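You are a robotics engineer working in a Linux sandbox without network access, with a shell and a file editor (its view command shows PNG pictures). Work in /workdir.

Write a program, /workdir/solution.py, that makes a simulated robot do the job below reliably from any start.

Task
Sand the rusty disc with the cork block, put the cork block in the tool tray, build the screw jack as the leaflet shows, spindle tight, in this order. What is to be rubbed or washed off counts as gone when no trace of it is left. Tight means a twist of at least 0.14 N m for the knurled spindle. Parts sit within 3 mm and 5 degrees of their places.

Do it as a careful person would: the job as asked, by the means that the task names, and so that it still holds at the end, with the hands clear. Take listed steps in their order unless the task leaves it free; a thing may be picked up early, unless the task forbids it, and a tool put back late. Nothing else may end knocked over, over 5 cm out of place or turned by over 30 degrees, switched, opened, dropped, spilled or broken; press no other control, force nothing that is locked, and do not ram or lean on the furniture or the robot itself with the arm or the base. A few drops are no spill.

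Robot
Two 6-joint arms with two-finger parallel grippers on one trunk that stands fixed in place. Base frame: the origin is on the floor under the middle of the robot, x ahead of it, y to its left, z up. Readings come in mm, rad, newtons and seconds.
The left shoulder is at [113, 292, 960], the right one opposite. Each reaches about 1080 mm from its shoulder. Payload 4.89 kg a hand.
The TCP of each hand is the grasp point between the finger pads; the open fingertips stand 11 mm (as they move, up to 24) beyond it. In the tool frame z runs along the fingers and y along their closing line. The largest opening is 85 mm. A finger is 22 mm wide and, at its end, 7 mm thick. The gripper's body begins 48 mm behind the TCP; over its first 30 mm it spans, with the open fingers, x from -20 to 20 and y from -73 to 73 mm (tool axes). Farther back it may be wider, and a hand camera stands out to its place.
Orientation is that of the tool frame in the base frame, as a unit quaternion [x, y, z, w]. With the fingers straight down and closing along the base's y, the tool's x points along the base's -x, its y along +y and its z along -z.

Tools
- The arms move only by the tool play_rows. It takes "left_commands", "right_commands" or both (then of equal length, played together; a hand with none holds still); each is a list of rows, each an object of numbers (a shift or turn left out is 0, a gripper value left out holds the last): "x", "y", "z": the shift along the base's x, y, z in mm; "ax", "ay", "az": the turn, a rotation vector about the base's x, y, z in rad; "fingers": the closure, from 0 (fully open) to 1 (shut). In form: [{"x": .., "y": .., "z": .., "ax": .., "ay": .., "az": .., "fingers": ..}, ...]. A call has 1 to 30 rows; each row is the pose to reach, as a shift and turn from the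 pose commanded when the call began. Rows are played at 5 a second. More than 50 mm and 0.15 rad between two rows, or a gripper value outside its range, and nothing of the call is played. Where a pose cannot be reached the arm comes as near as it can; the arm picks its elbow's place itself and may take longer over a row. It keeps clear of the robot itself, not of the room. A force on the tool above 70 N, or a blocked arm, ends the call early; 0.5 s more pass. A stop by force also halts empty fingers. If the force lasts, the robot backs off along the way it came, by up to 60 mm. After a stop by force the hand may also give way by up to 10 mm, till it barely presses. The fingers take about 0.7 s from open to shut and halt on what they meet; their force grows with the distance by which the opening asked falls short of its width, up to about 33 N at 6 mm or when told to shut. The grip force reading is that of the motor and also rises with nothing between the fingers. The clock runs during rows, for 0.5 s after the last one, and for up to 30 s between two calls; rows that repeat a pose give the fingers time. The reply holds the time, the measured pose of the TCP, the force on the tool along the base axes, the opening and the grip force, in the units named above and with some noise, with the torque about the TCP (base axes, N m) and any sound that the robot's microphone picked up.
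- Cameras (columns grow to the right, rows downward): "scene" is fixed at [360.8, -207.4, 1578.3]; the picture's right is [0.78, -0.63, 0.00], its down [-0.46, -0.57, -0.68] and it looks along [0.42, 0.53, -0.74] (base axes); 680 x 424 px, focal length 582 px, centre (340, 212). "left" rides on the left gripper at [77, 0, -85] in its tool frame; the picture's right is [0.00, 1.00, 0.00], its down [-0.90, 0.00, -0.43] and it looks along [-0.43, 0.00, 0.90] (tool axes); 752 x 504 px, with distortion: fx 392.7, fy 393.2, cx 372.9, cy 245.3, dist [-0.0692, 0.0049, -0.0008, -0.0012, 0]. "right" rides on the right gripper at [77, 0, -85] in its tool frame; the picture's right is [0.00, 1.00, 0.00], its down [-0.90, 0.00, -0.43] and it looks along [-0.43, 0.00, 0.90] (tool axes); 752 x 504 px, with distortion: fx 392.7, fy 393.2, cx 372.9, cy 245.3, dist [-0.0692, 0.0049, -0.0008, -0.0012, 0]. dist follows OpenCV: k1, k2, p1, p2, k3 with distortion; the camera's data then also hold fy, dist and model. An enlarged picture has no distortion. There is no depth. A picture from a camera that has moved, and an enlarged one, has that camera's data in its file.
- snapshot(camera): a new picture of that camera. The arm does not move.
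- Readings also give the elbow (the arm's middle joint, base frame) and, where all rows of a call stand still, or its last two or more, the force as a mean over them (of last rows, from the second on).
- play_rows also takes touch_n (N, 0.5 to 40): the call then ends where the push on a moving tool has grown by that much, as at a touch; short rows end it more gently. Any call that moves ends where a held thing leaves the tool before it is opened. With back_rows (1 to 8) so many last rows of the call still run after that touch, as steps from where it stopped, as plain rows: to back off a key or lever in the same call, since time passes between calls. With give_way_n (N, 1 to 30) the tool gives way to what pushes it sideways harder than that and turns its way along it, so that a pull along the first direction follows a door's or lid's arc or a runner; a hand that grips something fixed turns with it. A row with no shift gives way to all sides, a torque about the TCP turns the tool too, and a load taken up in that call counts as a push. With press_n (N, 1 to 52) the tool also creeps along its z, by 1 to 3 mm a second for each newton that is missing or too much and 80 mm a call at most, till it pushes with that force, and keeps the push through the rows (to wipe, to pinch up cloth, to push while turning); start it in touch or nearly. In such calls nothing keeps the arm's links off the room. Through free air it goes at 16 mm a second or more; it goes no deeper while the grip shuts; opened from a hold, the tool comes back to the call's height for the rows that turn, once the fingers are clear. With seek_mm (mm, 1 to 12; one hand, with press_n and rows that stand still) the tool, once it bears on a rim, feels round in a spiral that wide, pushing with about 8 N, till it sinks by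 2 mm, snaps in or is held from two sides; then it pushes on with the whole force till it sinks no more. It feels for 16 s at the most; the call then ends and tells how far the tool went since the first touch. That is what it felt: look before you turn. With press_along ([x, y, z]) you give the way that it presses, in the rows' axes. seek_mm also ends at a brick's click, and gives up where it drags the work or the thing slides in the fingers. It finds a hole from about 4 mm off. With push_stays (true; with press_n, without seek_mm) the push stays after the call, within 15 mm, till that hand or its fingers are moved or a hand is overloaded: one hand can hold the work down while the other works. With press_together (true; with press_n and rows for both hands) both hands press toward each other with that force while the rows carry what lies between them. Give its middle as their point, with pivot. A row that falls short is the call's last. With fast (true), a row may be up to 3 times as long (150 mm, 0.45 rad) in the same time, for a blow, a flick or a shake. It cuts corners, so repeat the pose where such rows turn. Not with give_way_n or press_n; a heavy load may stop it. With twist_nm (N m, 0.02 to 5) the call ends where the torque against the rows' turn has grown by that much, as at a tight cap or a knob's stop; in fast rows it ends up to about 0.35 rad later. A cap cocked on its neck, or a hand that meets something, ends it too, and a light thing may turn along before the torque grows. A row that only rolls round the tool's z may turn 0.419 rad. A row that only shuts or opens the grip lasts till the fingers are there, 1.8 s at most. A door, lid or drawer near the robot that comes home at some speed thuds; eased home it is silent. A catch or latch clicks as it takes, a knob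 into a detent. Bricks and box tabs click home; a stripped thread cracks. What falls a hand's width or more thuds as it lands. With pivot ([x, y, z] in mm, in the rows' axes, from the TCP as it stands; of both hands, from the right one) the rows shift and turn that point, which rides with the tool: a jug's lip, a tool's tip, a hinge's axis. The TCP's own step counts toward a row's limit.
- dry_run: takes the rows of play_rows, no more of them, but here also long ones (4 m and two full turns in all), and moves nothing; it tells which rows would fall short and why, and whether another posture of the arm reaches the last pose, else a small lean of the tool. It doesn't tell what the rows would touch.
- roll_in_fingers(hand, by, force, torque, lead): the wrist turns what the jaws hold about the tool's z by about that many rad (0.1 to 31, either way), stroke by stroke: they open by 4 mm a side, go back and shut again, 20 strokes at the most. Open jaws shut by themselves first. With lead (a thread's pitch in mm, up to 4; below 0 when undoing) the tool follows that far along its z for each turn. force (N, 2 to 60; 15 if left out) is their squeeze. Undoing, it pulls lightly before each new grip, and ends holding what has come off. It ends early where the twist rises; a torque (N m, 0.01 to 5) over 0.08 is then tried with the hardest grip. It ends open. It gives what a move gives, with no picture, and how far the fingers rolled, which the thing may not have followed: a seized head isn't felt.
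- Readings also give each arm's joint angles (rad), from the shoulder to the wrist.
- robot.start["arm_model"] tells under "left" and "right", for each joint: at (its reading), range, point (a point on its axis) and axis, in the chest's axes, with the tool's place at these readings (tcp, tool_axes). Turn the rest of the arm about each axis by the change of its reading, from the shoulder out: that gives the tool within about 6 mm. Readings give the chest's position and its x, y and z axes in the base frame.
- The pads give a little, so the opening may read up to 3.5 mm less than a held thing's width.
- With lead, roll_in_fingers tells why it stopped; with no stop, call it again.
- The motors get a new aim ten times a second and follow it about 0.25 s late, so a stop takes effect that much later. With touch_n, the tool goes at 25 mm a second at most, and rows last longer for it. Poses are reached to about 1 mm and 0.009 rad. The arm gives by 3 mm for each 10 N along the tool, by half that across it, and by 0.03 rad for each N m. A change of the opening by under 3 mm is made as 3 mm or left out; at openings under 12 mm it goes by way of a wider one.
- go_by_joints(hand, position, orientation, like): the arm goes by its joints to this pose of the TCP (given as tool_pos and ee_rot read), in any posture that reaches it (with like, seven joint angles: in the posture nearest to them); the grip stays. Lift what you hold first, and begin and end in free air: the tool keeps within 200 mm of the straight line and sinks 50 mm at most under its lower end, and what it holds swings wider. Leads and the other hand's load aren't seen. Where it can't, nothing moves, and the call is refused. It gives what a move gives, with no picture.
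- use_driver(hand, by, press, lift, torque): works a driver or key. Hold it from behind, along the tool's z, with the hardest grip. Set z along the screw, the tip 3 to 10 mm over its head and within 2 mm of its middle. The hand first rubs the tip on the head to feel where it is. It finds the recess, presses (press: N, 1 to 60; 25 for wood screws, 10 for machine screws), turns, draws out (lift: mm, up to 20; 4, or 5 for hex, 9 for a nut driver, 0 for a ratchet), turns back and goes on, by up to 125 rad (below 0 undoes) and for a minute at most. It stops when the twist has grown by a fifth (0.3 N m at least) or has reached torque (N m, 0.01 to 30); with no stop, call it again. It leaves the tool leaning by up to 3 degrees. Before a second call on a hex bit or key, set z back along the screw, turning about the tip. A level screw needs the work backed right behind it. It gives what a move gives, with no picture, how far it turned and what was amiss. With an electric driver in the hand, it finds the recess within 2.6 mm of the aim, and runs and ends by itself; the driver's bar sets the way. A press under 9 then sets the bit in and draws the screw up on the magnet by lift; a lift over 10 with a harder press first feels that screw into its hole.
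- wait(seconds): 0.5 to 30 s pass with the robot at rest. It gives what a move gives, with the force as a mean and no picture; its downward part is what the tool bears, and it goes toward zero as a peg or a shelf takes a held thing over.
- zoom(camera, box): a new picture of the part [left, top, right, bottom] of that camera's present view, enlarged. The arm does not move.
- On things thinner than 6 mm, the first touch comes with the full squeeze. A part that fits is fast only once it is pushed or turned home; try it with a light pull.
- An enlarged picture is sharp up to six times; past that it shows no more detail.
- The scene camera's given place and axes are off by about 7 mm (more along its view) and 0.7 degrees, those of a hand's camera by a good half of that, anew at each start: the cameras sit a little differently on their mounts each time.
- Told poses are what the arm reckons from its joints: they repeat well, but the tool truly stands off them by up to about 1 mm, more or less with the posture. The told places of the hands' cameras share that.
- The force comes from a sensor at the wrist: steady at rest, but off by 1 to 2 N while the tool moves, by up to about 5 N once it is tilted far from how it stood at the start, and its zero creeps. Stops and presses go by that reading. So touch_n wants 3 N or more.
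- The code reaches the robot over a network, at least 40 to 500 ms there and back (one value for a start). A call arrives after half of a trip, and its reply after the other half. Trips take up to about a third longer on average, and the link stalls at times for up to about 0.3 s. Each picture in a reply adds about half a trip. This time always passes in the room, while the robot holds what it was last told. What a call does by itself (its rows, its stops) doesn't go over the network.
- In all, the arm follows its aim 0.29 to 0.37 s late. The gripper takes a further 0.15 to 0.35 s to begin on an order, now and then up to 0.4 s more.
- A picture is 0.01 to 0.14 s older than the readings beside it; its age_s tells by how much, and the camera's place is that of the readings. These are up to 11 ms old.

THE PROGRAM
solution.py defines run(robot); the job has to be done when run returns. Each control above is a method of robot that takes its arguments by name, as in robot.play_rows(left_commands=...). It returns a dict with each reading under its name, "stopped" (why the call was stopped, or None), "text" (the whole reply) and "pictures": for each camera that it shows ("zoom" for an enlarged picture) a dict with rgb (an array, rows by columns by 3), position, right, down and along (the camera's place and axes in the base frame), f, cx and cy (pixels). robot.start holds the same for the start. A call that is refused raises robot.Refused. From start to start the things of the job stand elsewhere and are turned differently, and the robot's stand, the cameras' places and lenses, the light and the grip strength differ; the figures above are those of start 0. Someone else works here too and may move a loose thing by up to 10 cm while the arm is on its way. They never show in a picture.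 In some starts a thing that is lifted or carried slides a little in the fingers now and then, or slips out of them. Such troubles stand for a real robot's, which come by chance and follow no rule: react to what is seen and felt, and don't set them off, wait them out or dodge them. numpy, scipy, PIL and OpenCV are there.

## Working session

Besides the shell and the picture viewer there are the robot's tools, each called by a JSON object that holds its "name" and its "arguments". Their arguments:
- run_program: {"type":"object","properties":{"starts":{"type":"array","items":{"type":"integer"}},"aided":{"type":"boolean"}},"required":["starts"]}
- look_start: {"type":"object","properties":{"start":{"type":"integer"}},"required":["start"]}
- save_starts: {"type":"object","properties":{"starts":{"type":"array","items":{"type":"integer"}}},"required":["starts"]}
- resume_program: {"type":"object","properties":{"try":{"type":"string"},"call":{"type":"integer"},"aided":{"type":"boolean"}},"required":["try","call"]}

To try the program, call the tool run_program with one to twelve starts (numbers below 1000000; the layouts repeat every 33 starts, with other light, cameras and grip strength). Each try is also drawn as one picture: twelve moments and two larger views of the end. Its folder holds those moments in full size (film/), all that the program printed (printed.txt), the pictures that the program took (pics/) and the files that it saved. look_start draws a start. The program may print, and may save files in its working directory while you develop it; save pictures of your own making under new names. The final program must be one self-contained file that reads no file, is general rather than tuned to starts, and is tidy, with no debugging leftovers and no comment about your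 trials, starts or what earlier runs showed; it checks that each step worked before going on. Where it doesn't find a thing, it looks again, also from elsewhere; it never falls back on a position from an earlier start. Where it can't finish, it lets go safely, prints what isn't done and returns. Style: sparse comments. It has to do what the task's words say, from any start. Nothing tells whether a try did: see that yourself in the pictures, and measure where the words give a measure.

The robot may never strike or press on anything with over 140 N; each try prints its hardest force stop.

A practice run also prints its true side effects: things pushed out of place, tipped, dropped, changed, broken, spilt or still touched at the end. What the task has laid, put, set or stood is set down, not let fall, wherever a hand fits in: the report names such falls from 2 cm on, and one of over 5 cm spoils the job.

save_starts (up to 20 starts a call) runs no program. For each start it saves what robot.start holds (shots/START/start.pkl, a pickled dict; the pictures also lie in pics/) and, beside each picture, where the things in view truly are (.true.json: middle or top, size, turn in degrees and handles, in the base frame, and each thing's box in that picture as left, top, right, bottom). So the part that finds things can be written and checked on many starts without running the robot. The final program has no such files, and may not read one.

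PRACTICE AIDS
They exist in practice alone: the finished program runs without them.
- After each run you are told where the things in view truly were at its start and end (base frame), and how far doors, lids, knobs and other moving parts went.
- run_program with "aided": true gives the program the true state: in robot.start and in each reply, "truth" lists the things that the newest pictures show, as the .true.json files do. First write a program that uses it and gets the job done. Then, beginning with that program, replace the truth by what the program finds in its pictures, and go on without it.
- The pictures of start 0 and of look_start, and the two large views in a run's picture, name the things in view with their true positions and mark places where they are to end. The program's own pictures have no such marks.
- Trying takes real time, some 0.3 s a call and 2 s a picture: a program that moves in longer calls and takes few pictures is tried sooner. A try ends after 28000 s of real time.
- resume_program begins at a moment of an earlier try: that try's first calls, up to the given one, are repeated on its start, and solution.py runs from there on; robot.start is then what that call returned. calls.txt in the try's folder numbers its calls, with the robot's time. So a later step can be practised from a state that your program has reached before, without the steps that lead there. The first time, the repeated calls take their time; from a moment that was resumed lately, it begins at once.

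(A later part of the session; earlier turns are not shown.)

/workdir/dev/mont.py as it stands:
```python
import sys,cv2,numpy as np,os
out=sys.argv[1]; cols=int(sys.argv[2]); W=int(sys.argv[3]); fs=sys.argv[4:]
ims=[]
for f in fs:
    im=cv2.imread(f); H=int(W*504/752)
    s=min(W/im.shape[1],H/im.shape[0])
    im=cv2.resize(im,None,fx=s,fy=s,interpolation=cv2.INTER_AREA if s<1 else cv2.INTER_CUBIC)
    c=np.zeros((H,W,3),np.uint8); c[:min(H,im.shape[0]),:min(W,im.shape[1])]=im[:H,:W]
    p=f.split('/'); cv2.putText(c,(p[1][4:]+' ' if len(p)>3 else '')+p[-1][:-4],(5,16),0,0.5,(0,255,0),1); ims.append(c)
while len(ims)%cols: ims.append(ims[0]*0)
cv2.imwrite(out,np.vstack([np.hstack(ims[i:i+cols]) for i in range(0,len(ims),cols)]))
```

```bash
cd /workdir; ls; ls dev dev/src runs; wc -l dev/src/*.py dev/e6.py; cat dev/src/a_kin.py dev/src/b_shapes.py
```

```text
dev
pics
runs
shots
solution.py
start0
dev:
arm0.py
cal1.py
e1.py
e2.py
e3.py
e4.py
e5.py
e6.py
kin.py
lib0.py
m.png
mont.py
o1.py
o2.py
o3.py
o4.py
o5.py
o6.py
o7.py
sheet.py
sheet0.png
sheet1.png
sheet2.png
src
t1.py
tab.py
util.py

dev/src:
a_kin.py
b_shapes.py
c_arm.py

runs:
002_start1
004_start2
005_start2
006_start0
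006_start2
006_start8
007_start2
008_start2
009_start2
010_start2
011_start4
011_start8
   96 dev/src/a_kin.py
  181 dev/src/b_shapes.py
   87 dev/src/c_arm.py
   39 dev/e6.py
  403 total
from functools import lru_cache
from itertools import product

import cv2
import numpy as np
from scipy.optimize import least_squares
from scipy.spatial.transform import Rotation

UP = np.array([0.0, 0.0, 1.0])
DOWN = np.diag([-1.0, 1.0, -1.0])


def unit(v):
    return v / np.linalg.norm(v, axis=-1, keepdims=True)


def turn(vector):
    return Rotation.from_rotvec(np.array(vector, float)).as_matrix()


def turn_z(angle):
    return turn(UP * angle)


def turn_between(a, b):
    return Rotation.from_matrix(b @ a.T).as_rotvec()


def heading(v):
    return np.arctan2(v[1], v[0])


def level(angle):
    return np.array([np.cos(angle), np.sin(angle), 0.0])


def wrap(angle):
    return (angle + np.pi) % (2 * np.pi) - np.pi


class Kinematics:
    """Closed-form kinematics of one arm, for the posture in which it starts."""

    def __init__(self, model, chest):
        points = np.array(model["point"])[[0, 1, 3, 4, 5, 6]] + chest
        across = np.array(model["axis"][1])
        self.base = points[0]
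        self.offset = (points[4] - points[0]) @ across
        self.side = np.sign(self.offset)
        flat = points - np.outer(points @ across, across)
        _, self.upper, self.fore, _, _ = np.linalg.norm(np.diff(flat, axis=0), axis=1)
        wrist_axis = np.array(model["axis"][5])
        self.wrist = abs((points[5] - points[4]) @ wrist_axis)
        self.tool = np.linalg.norm(np.cross(model["tcp"] + chest - points[4], wrist_axis))
        self.limits = np.array(model["range"])[[0, 1, 3, 4, 5, 6]]

    def joints(self, position, axes, spare=0.0):
        """Joint angles for a tool pose, or None where it is out of reach."""
        along = axes[:, 2]
        centre = position - self.tool * along - self.base
        radius = np.hypot(*centre[:2])
        if radius < 250:
            return None
        swing = heading(centre) - np.arcsin(self.offset / radius)
        ahead, across = level(swing), level(swing + np.pi / 2)
        link = unit(np.cross(along, across))
        out, up = (centre - self.wrist * link) @ ahead, (centre - self.wrist * link)[2]
        bend = (out ** 2 + up ** 2 - self.upper ** 2 - self.fore ** 2) / (2 * self.upper * self.fore)
        if abs(bend) > 1:
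            return None
        elbow = np.arccos(bend)
        shoulder = np.arctan2(out, up) - np.arctan2(self.fore * np.sin(elbow), self.upper + self.fore * bend)
        pitch = shoulder + elbow + wrap(np.pi / 2 - np.arctan2(link @ ahead, link[2]))
        roll = np.arctan2(link @ axes[:, 1], -link @ axes[:, 0])
        q = np.array([self.side * swing, shoulder, elbow, pitch,
                      np.arccos(self.side * across @ along), self.side * roll])
        inside = (q >= self.limits[:, 0] + spare) & (q <= self.limits[:, 1] - spare)
        return q if inside.all() else None

    def chain(self, q):
        """Elbow, forearm end, the two wrist centres, and the tool's position and axes."""
        swing = self.side * q[0]
        ahead, across = level(swing), level(swing + np.pi / 2)
        upper, fore, link = (np.sin(a) * ahead + np.cos(a) * UP
                             for a in (q[1], q[1] + q[2], q[1] + q[2] - q[3] + np.pi / 2))
        elbow = self.base + self.upper * upper
        forearm_end = elbow + self.fore * fore
        first = forearm_end + self.offset * across
        second = first + self.wrist * link
        along = self.side * np.cos(q[4]) * across + np.sin(q[4]) * np.cross(across, link)
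        x = turn(along * self.side * q[5]) @ -link
        return (elbow, forearm_end, first, second, second + self.tool * along,
                np.column_stack([x, np.cross(along, x), along]))

    def pose(self, q):
        return self.chain(q)[4:]


def circle(radius, z, x=0.0, y=0.0):
    angles = np.linspace(0, 2 * np.pi, int(np.clip(2.4 * radius, 10, 56)), endpoint=False)
    cos, sin = np.cos(angles), np.sin(angles)
    return np.column_stack([x + radius * cos, y + radius * sin, z + 0 * cos, -sin, cos, 0 * cos])


def segment(a, b, pitch=4.0):
    a, b = np.array(a, float), np.array(b, float)
    count = max(2, int(np.linalg.norm(b - a) / pitch))
    points = np.linspace(a, b, 2 * count + 1)[1::2]
    return np.hstack([points, np.tile(unit(b - a), (count, 1))])


def rectangle(half_x, half_y, z, corner=2.0):
    x, y = half_x - corner, half_y - corner
    return np.vstack([[*segment([-x, s * half_y, z], [x, s * half_y, z]),
                       *segment([s * half_x, -y, z], [s * half_x, y, z])] for s in (-1, 1)])


def corners(half_x, half_y):
    return [(a * half_x, b * half_y) for a in (-1, 1) for b in (-1, 1)]


def spots(radii, z):
    return np.vstack([circle(radius, z)[:, :3] for radius in radii])


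def patch(half_x, half_y, z):
    return np.array([[x, y, z] for x in np.linspace(-half_x, half_x, 7) for y in np.linspace(-half_y, half_y, 5)])


class Shape:
    """A thing's solids, the edges that show in pictures and sample points of its colour, in its own frame.

    Boxes are (x, y, z0, z1, half_x, half_y) and drums (x, y, z0, z1, radius); flanks are the drums
    (z0, z1, radius) about the z axis whose outlines show.
    """

    def __init__(self, boxes=(), drums=(), edges=(), flanks=(), colour=None, skin=None):
        solids = [(*box, 0.0) for box in boxes] + [(*drum[:4], 0.0, 0.0, drum[4]) for drum in drums]
        x, y, z0, z1, half_x, half_y, self.radii = np.array(solids, float).T
        self.centres = np.column_stack([x, y, (z0 + z1) / 2])
        self.halves = np.column_stack([half_x, half_y, (z1 - z0) / 2])
        self.extent = np.max(np.linalg.norm(abs(self.centres) + self.halves, axis=1) + self.radii)
        self.edges = np.vstack(edges) if edges else np.zeros((0, 6))
        self.flanks, self.colour, self.skin = flanks, colour, skin

    def distance(self, points):
        d = abs(points[:, None] - self.centres) - self.halves
        flat = np.hypot(np.maximum(d[..., 0], 0), np.maximum(d[..., 1], 0))
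        flat += np.minimum(np.maximum(d[..., 0], d[..., 1]), 0) - self.radii
        outside = np.hypot(np.maximum(flat, 0), np.maximum(d[..., 2], 0))
        return (outside + np.minimum(np.maximum(flat, d[..., 2]), 0)).min(axis=1)

    def outline(self, eye):
        lines = [self.edges]
        for z0, z1, radius in self.flanks:
            spread = np.arccos(min(radius / max(np.hypot(*eye[:2]), 1e-6), 1.0))
            if spread > 0.5:
                for foot in (radius * level(heading(eye) + s * spread) for s in (-1, 1)):
                    lines.append(segment(foot + z0 * UP, foot + z1 * UP, 2.0))
        return np.vstack(lines)


BODY_TOP = 75.0
DISC_SEAT = 20.0
RACK_TOP = 28.0
TRAY_FLOOR = 4.0

# The fixtures and the tray have their origin at table level; the spindle's z runs from thread to pin.
SHAPES = {
    "body": Shape(
        boxes=[(0, 0, 0, 5, 55, 55)],
        drums=[(0, 0, 5, 14, 38), (0, 0, 14, 18, 33), (0, 0, 18, 32, 28), (0, 0, 32, 47, 25), (0, 0, 47, 61, 22),
               (0, 0, 61, 75, 23), *[(x, y, 5, 9, 5.5) for x, y in corners(45.5, 45.5)]],
        edges=[circle(23, 75), circle(10.6, 74.3), circle(38, 14), circle(38, 5), rectangle(55, 55, 5),
               *[circle(5.4, 9, x, y) for x, y in corners(45.5, 45.5)]],
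        colour="red", skin=np.vstack([spots([14, 20], 75), spots([35], 16.5)])),
    "holder": Shape(
        boxes=[(0, 0, 0, 4, 45, 45)],
        drums=[(0, 0, 4, 20, 20), *[(x, y, 4, 24, 4.3) for x, y in corners(20.3, 20.3)],
               *[(x, y, 4, 8, 5.5) for x, y in corners(36, 36)]],
        edges=[rectangle(45, 45, 4), *[circle(5.4, 8, x, y) for x, y in corners(36, 36)]]),
    "rack": Shape(
        boxes=[(0, 0, 0, 28, 82, 30), (0, 0, 0, 3, 11, 51)],
        drums=[(-40, 0, 28, 39, 5), (0, 42, 3, 6, 4.5), (0, -42, 3, 6, 4.5)],
        edges=[rectangle(82, 30, 28), rectangle(82, 30, 0), circle(11.5, 28, 55), circle(5, 39, -40),
               circle(4.5, 6, 0, 42), circle(4.5, 6, 0, -42)],
        colour="wood", skin=patch(76, 25, 28)),
    "tray": Shape(
        boxes=[(0, 0, 0, 4, 62.5, 47.5), *[(s * 61, 0, 0, 14, 1.5, 47.5) for s in (-1, 1)],
               *[(0, s * 46, 0, 14, 62.5, 1.5) for s in (-1, 1)]],
        edges=[rectangle(62.5, 47.5, 13, 12), rectangle(59.5, 44.5, 13.5, 12)],
        colour="yellow", skin=patch(52, 38, 4)),
    "block": Shape(
        boxes=[(0, 0, -16, 16, 40, 24)],
        edges=[rectangle(39.3, 23.3, 15.3, 3), rectangle(40, 24, -15.5, 3),
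               *[segment([x, y, -12], [x, y, 12]) for x, y in corners(39.3, 23.3)]],
        colour="wood", skin=patch(35, 19, 16)),
    "disc": Shape(
        drums=[(0, 0, -3.5, 3.5, 25)], edges=[circle(24.6, 3.5), circle(24.6, -3.5)],
        colour="wood", skin=spots([6, 13, 21], 3.5)),
    "ring": Shape(
        drums=[(0, 0, -5.5, 5.5, 16)], flanks=[(-5, 5, 16)],
        edges=[circle(15.7, 5.2), circle(15.7, -5.2), circle(6.7, 4.8)],
        colour="yellow", skin=spots([9.5, 13], 5.5)),
    "saddle": Shape(
        drums=[(0, 0, 3, 14, 29), (0, 0, -14, 3, 14)], flanks=[(3, 14, 29), (-14, 3, 14)],
        edges=[circle(29, 14), circle(26, 14), circle(29, 3), circle(14, -14)],
        colour="red", skin=np.vstack([spots([8, 18], 14), spots([27.5], 14)])),
    "spindle": Shape(
        drums=[(0, 0, -8, 8, 20), (0, 0, -31, -8, 10), (0, 0, 8, 37, 6)],
        flanks=[(-8, 8, 19.8), (-30, -9, 9.5), (9, 36, 6)],
        edges=[circle(19.8, -8), circle(19.8, 8), circle(9, -31), circle(5.5, 37)],
        colour="steel", skin=np.array([[0, 0, z] for z in np.linspace(-28, 34, 22)])),
}

# Room to leave free around the job, in a frame at the foot of the jack with x toward the leaflet:
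# the table, the wall, the furniture beyond the table's right end and the bench to the left.
ROOM = Shape(boxes=[(0, 0, -200, 0, 2000, 2000), (780, 0, 0, 2000, 500, 2000),
                    (200, -870, 0, 230, 440, 500), (300, -950, 0, 700, 380, 500),
                    (-700, 820, 0, 90, 490, 500), (-390, 450, 0, 190, 130, 200)])
LEAFLET = Shape(boxes=[(-100, 0, 0, 340, 100, 320)])
LEAFLET_LEAN = 0.55


class Thing:
    def __init__(self, name, position, axes, shape=None):
        self.name, self.position, self.axes = name, np.array(position, float), axes
        self.shape = shape or SHAPES[name]

    def at(self, position=None, axes=None):
        return Thing(self.name, self.position if position is None else position,
                     self.axes if axes is None else axes, self.shape)

    def place(self, points):
        return self.position + np.asarray(points, float) @ self.axes.T

    def local(self, points):
        return (points - self.position) @ self.axes

    def distance(self, points):
        return self.shape.distance(self.local(points))

    @property
    def axis(self):
        return self.axes[:, 2]


def fingertip(gap):
    """How far the fingertips stand beyond the TCP."""
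    return np.sqrt(57 ** 2 - (gap / 2 - 6.3) ** 2) - 33


@lru_cache
def hand_spheres(gap):
    """The hand as spheres (x, y, z, radius) in the tool frame."""
    tip, half = fingertip(gap), gap / 2
    finger = [(x, half + y, tip - 0.5, 0.5) for x in (-10, 0, 10) for y in (0.5, 6.5)]
    finger += [(x, half + 3.5, tip - z, 3.5) for x in (-7.5, 0, 7.5) for z in np.arange(4, 38, 6)]
    finger += [(x, half + 9, tip - z, 4) for x in (-4, 4) for z in np.arange(10, 42, 6)]
    for x in (-1, 1):
        finger += [(8 * x, half + y, tip - z, 9) for y, z in ((8, 47), (17, 50), (26, 53))]
        finger += list(np.linspace((12 * x, half + 6, tip - 48, 9), (12 * x, 13, -80, 9), 5))
        finger += list(np.linspace((7 * x, half + 26, tip - 53, 10), (7 * x, 61, -82, 10), 5))
    finger += [(0, 10, -70, 22), (0, 22, -85, 23), (-40, 8, -98, 20), (-40, 8, -110, 20)]
    rest = [(31 * np.cos(a), 31 * np.sin(a), -106, 11) for a in np.arange(0, 6.2, 0.52)]
    rest += [(81, 0, -101, 25), (55, 0, -114, 12), (0, 0, -135, 44), (0, 0, -170, 48), (0, 0, -205, 50)]
    return np.vstack([finger, np.array(finger) * [1, -1, 1, 1], rest])


def clearance(spheres, things):
    least = np.inf
    for thing in things:
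        near = spheres[np.linalg.norm(spheres[:, :3] - thing.position, axis=1)
                       < thing.shape.extent + spheres[:, 3] + 30]
        if len(near):
            least = min(least, (thing.distance(near[:, :3]) - near[:, 3]).min())
    return min(least, 30.0)
```

```bash
cd /workdir; cat dev/src/c_arm.py dev/e6.py; cat dev/util.py dev/lib0.py dev/cal1.py
```

```text
CAMERA = np.array([77.0, 0.0, -85.0])
CAMERA_TILT = 0.445
OPEN = 85.0
JOINTS = [0, 1, 3, 4, 5, 6]


class Trouble(Exception):
    pass


def tool_axes(yaw, lean=0.0, toward=0.0):
    """Fingers down with the camera looking along yaw, then tipped so that they point toward a heading."""
    return turn(-lean * level(toward + np.pi / 2)) @ turn_z(yaw) @ DOWN


class Arm:
    def __init__(self, robot, hand):
        self.robot, self.hand = robot, hand
        self.kinematics = Kinematics(robot.start["arm_model"][hand], np.array(robot.start["chest position"]))
        self.note(robot.start)

    def note(self, reply):
        self.position = np.array(reply[self.hand + "_tool_pos"])
        self.axes = Rotation.from_quat(reply[self.hand + "_ee_rot"]).as_matrix()
        self.q = np.array(reply[self.hand + "_joint angles"])[JOINTS]
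        self.gap = reply[self.hand + "_finger_gap"]
        self.force = np.array(reply[self.hand + "_contact_force"])
        return reply

    def play(self, poses, gap=None, **options):
        rows = []
        for position, axes in poses:
            values = [*(position - self.position), *turn_between(self.axes, axes)]
            rows.append(dict(zip(("x", "y", "z", "ax", "ay", "az"), map(float, values))))
            if gap is not None:
                rows[-1]["fingers"] = float(np.clip(1 - gap / OPEN, 0, 1))
        return self.note(self.robot.play_rows(**{self.hand + "_commands": rows}, **options))["stopped"]

    def line(self, position, axes=None, step=30.0, rest=0, **options):
        axes = self.axes if axes is None else axes
        shift, rotation = position - self.position, turn_between(self.axes, axes)
        count = min(int(max(np.linalg.norm(shift) / step, np.linalg.norm(rotation) / 0.1)) + 1, 30 - rest)
        parts = np.r_[np.arange(1, count + 1) / count, np.ones(rest)]
        return self.play([(self.position + t * shift, turn(t * rotation) @ self.axes) for t in parts], **options)

    def grip(self, gap):
        self.play([(self.position, self.axes)] * 2, gap)

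    def follow(self, path, gap=None):
        """Goes along a finely sampled path of joint angles."""
        fine = [self.kinematics.pose(q) for q in path]
        poses, last = [], (self.position, self.axes)
        for pose, ahead in zip(fine, fine[1:]):
            if np.linalg.norm(ahead[0] - last[0]) > 42 or np.linalg.norm(turn_between(last[1], ahead[1])) > 0.135:
                poses.append(pose)
                last = pose
        poses += [fine[-1]] * 2
        for part in np.array_split(np.arange(len(poses)), (len(poses) - 1) // 22 + 1):
            stopped = self.play([poses[i] for i in part], gap)
            if stopped:
                return stopped

    def spheres(self, q, gap, load=None):
        """The arm as spheres in the base frame; load is a held thing, placed in the tool frame."""
        elbow, forearm_end, first, second, position, axes = self.kinematics.chain(q)
        hand = hand_spheres(round(gap))
        if load is not None:
            hand = np.vstack([hand, np.pad(load.place(load.shape.edges[:, :3]), ((0, 0), (0, 1)))])
        links = [(*p, 70) for p in (*np.linspace(elbow, forearm_end, 7), first, second)]
        return np.vstack([np.column_stack([position + hand[:, :3] @ axes.T, hand[:, 3]]), links])

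    def route(self, goal, things, gap, load=None):
        """The lowest arc of joint angles to the goal that keeps clear of things, or None."""
        ends = [clearance(self.spheres(q, gap, load), things) for q in (self.q, goal)]
        for rise in (0.0, 0.04, 0.08, 0.13, 0.2, 0.3):
            lift = np.array([0, -rise, 0, -rise, 0, 0])
            marks = np.array([self.q, self.q + lift, goal + lift, goal])
            lengths = abs(np.diff(marks, axis=0)) @ [900, 900, 600, 340, 240, 100] + 1e-6
            along = np.r_[0, np.cumsum(lengths)]
            stations = np.linspace(0, along[-1], int(along[-1] / 3) + 2)
            path = np.column_stack([np.interp(stations, along, joint) for joint in marks.T])
            wanted = np.minimum(np.minimum(ends[0] - 1 + stations / 8, ends[1] - 1 + stations[::-1] / 8), 14)
            if all(clearance(self.spheres(q, gap, load), things) >= need for q, need in zip(path[::4], wanted[::4])):
                return path
        return None

def viewpoint(arm, target, distance, things, yaw=None, slant=0.0, row=-0.19):
    outward = heading(target - arm.kinematics.base)
    options = []
    for spin, lean, back in product(np.radians([0, -45, 45, -90, 90, -135, 135, -165, 165]), np.radians([-15, 0, 15, 30, 45]), (0, 0.12)):
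        axes = tool_axes(outward + spin, lean, outward)
        sight = axes @ [-np.sin(CAMERA_TILT + row + back), 0, np.cos(CAMERA_TILT + row + back)]
        position = target - distance * sight - axes @ CAMERA
        q = arm.kinematics.joints(position, axes, 0.1)
        if q is None: continue
        cost = abs(np.arccos(-sight[2]) - slant) + back + 0.05 * abs(q - arm.q).max()
        if yaw is not None: cost += abs(spin - yaw)
        options.append((cost, q))
    for cost, q in sorted(options, key=lambda o: o[0]):
        if clearance(arm.spheres(q, OPEN), things) > 20:
            return q
def run(robot):
    T={t['name']:t for t in robot.start['truth'] if 'centre' in t}; d=T['rusty disc']; W=turn_z(np.radians(d['yaw']))
    B=np.array(d['centre'])+W@[15,135,0]; B[2]=740
    hand='left' if B[1]>0 else 'right'
    A=Arm(robot,hand); O=Arm(robot,'right' if hand=='left' else 'left')
    room=Thing('room',B,W,ROOM)
    things=[room,Thing('leaflet',room.place([60,0,0]),W@turn([0,LEAFLET_LEAN,0])@turn_z(np.pi),LEAFLET),Thing('body',B,W)]
    k=O.kinematics
    O.follow(O.route(k.joints(k.base+[405,110*k.side,170],tool_axes(0)),[],85))
    def look(target,dist,**kw):
        q=viewpoint(A,np.array(target,float),dist,things,**kw)
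        if q is None: print('none'); return
        st=A.follow(A.route(q,things,85))
        if st: print(st)
        o=robot.snapshot(camera=hand)
        for t in o['truth']:
            if t['name']=='jack leaflet': T['leaflet']=t
    sc=robot.start['pictures']['scene']
    look(sc['position']+sc['along']*(760-sc['position'][2])/sc['along'][2],480,yaw=0)
    for y in (210,20,-170): look(room.place([-75,y,15]),340)
    for yaw,sl in ((-1.6,0.2),(0,0.75),(0,0),(1.6,0.2),(2.9,0.2)): look(room.place([-10,-45,35]),215,yaw=yaw,slant=sl)
    for n in ['cork block','knurled spindle','jack saddle','thrust ring']: look(T[n]['centre'],190,slant=0.42,row=-0.05)
    L=T.get('leaflet'); print(L and (np.round(room.local(np.array(L['centre']))).tolist(),L['yaw']-d['yaw'],L['size'],L['tilt']))
import json,pickle,numpy as np,cv2,sys
sys.path.insert(0,'/workdir/dev')
from lib0 import proj
def load(f):
    f=f[:-4] if f.endswith('.png') else f
    p=json.load(open(f+'.json'))
    for k in ['position','right','down','along','dist']:
        if k in p: p[k]=np.array(p[k],float)
    p['rgb']=cv2.imread(f+'.png')[:,:,::-1].copy(); return p
def start(s): return pickle.load(open(f'/workdir/shots/{s}/start.pkl','rb'))
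def truth(s):
    T={}
    for c in ['scene','left','right']:
        for t in json.load(open(f'/workdir/shots/{s}/pics/000_{c}.true.json'))['things']:
            if 'centre' in t: T[t['name']]=t
    return T
def ortho(pic,c,z,hx,hy,res,yaw=0):
    a=np.arange(hx,-hx,-res); b=np.arange(hy,-hy,-res)
    B,A=np.meshgrid(b,a); cs,sn=np.cos(np.radians(yaw)),np.sin(np.radians(yaw))
    P=np.stack([c[0]+A*cs-B*sn,c[1]+A*sn+B*cs,np.full_like(A,z)],-1)
    uv=proj(pic,P.reshape(-1,3)).reshape(*A.shape,2).astype(np.float32)
    return cv2.remap(pic['rgb'],uv[...,0],uv[...,1],cv2.INTER_CUBIC)
def ray(pic,u,v):
    if 'dist' in pic:
        K=np.array([[pic['f'],0,pic['cx']],[0,pic['fy'],pic['cy']],[0,0,1]])
        x,y=cv2.undistortPoints(np.array([[[u,v]]],float),K,pic['dist'])[0,0]
    else: x,y=(u-pic['cx'])/pic['f'],(v-pic['cy'])/pic['f']
    return pic['along']+x*pic['right']+y*pic['down']
def hit(pic,u,v,z):
    d=ray(pic,u,v); return pic['position']+d*(z-pic['position'][2])/d[2]
def tri(obs):
    A=np.zeros((3,3)); b=np.zeros(3)
    for pic,u,v in obs:
        d=ray(pic,u,v); d/=np.linalg.norm(d); M=np.eye(3)-np.outer(d,d); A+=M; b+=M@pic['position']
    return np.linalg.solve(A,b)
def save(f,ims,cols):
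    ims=list(ims)
    while len(ims)%cols: ims.append(ims[0]*0)
    cv2.imwrite(f,np.vstack([np.hstack(ims[i:i+cols]) for i in range(0,len(ims),cols)])[:,:,::-1])
def Rz2(a):
    c,s=np.cos(np.radians(a)),np.sin(np.radians(a)); return np.array([[c,-s,0],[s,c,0],[0,0,1]])
def body(s):
    d=truth(s%33)['rusty disc']; B=np.array(d['centre'])+Rz2(d['yaw'])@[15,135,0]; B[2]=740
    return B,d['yaw']
import numpy as np, cv2, pickle
from scipy.spatial.transform import Rotation as Rot
DOWN=Rot.from_quat([0,1,0,0])
def Rz(a): return Rot.from_rotvec([0,0,np.radians(a)])
def Ry(a): return Rot.from_rotvec([0,np.radians(a),0])
def Rx(a): return Rot.from_rotvec([np.radians(a),0,0])
class Arm:
    def __init__(s,robot,hand):
        s.r=robot; s.h=hand; s.last=robot.start
        s.p=np.array(robot.start[hand+'_tool_pos'],float); s.R=Rot.from_quat(robot.start[hand+'_ee_rot'])
    def meas(s): return np.array(s.last[s.h+'_tool_pos'],float), Rot.from_quat(s.last[s.h+'_ee_rot'])
    def rows(s,rows,**k):
        s.last=s.r.play_rows(**{s.h+'_commands':rows},**k); return s.last
    def go(s,p=None,R=None,step=45,astep=0.14,fingers=None,hold=0,**k):
        p=s.p if p is None else np.array(p,float); R=s.R if R is None else R
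        d=p-s.p; rv=(R*s.R.inv()).as_rotvec()
        n=max(1,int(np.ceil(max(np.linalg.norm(d)/step,np.linalg.norm(rv)/astep))))
        assert n+hold<=30,n
        rows=[]
        for i in list(range(1,n+1))+[n]*hold:
            t=i/n; row=dict(zip(['x','y','z','ax','ay','az'],map(float,[*(d*t),*(rv*t)])))
            if fingers is not None: row['fingers']=fingers
            rows.append(row)
        o=s.rows(rows,**k); s.p=p; s.R=R
        if o['stopped']:
            s.p,s.R=s.meas(); print('STOPPED',o['stopped'])
        return o
def proj(pic,P):
    d=np.atleast_2d(np.array(P,float))-pic['position']
    x=d@pic['right']/(d@pic['along']); y=d@pic['down']/(d@pic['along'])
    if 'dist' in pic:
        k1,k2,p1,p2,k3=pic['dist']; r2=x*x+y*y; g=1+k1*r2+k2*r2*r2+k3*r2**3
        x,y=x*g+2*p1*x*y+p2*(r2+2*x*x), y*g+p1*(r2+2*y*y)+2*p2*x*y
    return np.stack([pic['f']*x+pic['cx'],pic.get('fy',pic['f'])*y+pic['cy']],-1)
def zoom_at(robot,cam,pic,P,half):
    u,v=proj(pic,P)[0]; r=half*pic['f']/((np.array(P)-pic['position'])@pic['along'])
    H,W=pic['rgb'].shape[:2]
    o=robot.zoom(camera=cam,box=[float(max(0,u-r*1.5)),float(max(0,v-r)),float(min(W,u+r*1.5)),float(min(H,v+r))])
    return o['pictures']['zoom']
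from util import *
from kin import *
import glob,time
from scipy.optimize import least_squares
def feats(p):
    g=cv2.cvtColor(p['rgb'],cv2.COLOR_RGB2GRAY)
    m=np.full(g.shape,255,np.uint8); m[300:,:260]=0; m[300:,500:]=0
    k,d=cv2.SIFT_create(2500,contrastThreshold=0.015).detectAndCompute(g,m)
    uv=np.array([a.pt for a in k])
    K=np.array([[p['f'],0,p['cx']],[0,p['fy'],p['cy']],[0,0,1]])
    xy=cv2.undistortPointsIter(uv[:,None],K,p['dist'],None,None,(3,20,1e-6))[:,0]
    return unit(np.c_[xy,np.ones(len(xy))]),d
def frame(p): return np.column_stack([p['right'],p['down'],p['along']])
def calib(pics):
    F=[feats(p) for p in pics]; M=[]
    for i in range(len(pics)):
        for j in range(i):
            ms=cv2.BFMatcher().knnMatch(F[i][1],F[j][1],k=2)
            g=[(a.queryIdx,a.trainIdx) for a,b in ms if a.distance<0.75*b.distance]
            M+=[(i,j,*F[i][0][a],*F[j][0][b]) for a,b in g]
    M=np.array(M); I,J=M[:,0].astype(int),M[:,1].astype(int)
    Rs=np.array([frame(p) for p in pics]); Ps=np.array([p['position'] for p in pics])
    def res(x,sel,full=False):
        R=Rs@turn(x[3:]/500); P=Ps+Rs@x[:3]
        a=np.einsum('nij,nj->ni',R[I[sel]],M[sel,2:5]); b=np.einsum('nij,nj->ni',R[J[sel]],M[sel,5:8])
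        t=P[J[sel]]-P[I[sel]]; n=np.cross(a,b); s=np.linalg.norm(n,axis=1)+1e-9
        da=np.einsum('ij,ij->i',np.cross(t,b),n)/s**2; db=np.einsum('ij,ij->i',np.cross(t,a),n)/s**2
        e=np.einsum('ij,ij->i',t,n)/s/np.hypot(da,db)*393
        return (e,da,db,s,P[I[sel]]+a*da[:,None]) if full else e
    x=np.zeros(6); al=np.ones(len(M),bool)
    for thr in [25,8,3,1.5]:
        e,da,db,s,X=res(x,al,True)
        sel=(abs(e)<thr)&(da>100)&(db>100)&(da<1500)&(s>0.08)
        r=least_squares(lambda x:res(x,sel),x,loss='cauchy',f_scale=thr/4); x=r.x
    C=np.linalg.inv(r.jac.T@r.jac)*np.mean(r.fun**2)
    print(len(M),sel.sum(),np.round(x,2),'rms',np.sqrt(np.mean(r.fun**2)).round(2),'sd',np.sqrt(np.diag(C)).round(2))
    Z=X[sel][:,2]; print('table',np.median(Z[abs(Z-740)<4]), (abs(Z-740)<4).sum())
    H=np.zeros((len(pics),)*2,int); np.add.at(H,(I[sel],J[sel]),1); print(H[1:,:-1].tolist())
    return x
def fix(p,x):
    R=frame(p); q=dict(p); q['position']=p['position']+R@x[:3]; R=R@turn(x[3:]/500)
    q['right'],q['down'],q['along']=R.T; return q
if __name__=='__main__':
  for d in ['runs/006_start2','runs/006_start0']:
    fs=sorted(glob.glob(d+'/pics/*left.png'))
    pics=[load(f) for f in fs]; t=time.time()
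    x=calib(pics); print(time.time()-t)
    calib(pics[1:4]+pics[-4:-2])
```

```bash
cd /workdir; ls runs/011_start4/pics | head -40; cat runs/011_start4/printed.txt | head -20; python3 dev/mont.py dev/m.png 4 480 runs/011_start4/pics/0*_left.png
```

```text
000_left.json
000_left.png
000_right.json
000_right.png
000_scene.json
000_scene.png
004_left.json
004_left.png
008_left.json
008_left.png
010_left.json
010_left.png
012_left.json
012_left.png
016_left.json
016_left.png
019_left.json
019_left.png
021_left.json
021_left.png
024_left.json
024_left.png
026_left.json
026_left.png
029_left.json
029_left.png
031_left.json
031_left.png
034_left.json
034_left.png
036_left.json
036_left.png
([173.0, -21.0, 133.0], -91.0, [420.0, 193.0, 265.0], 0)
```

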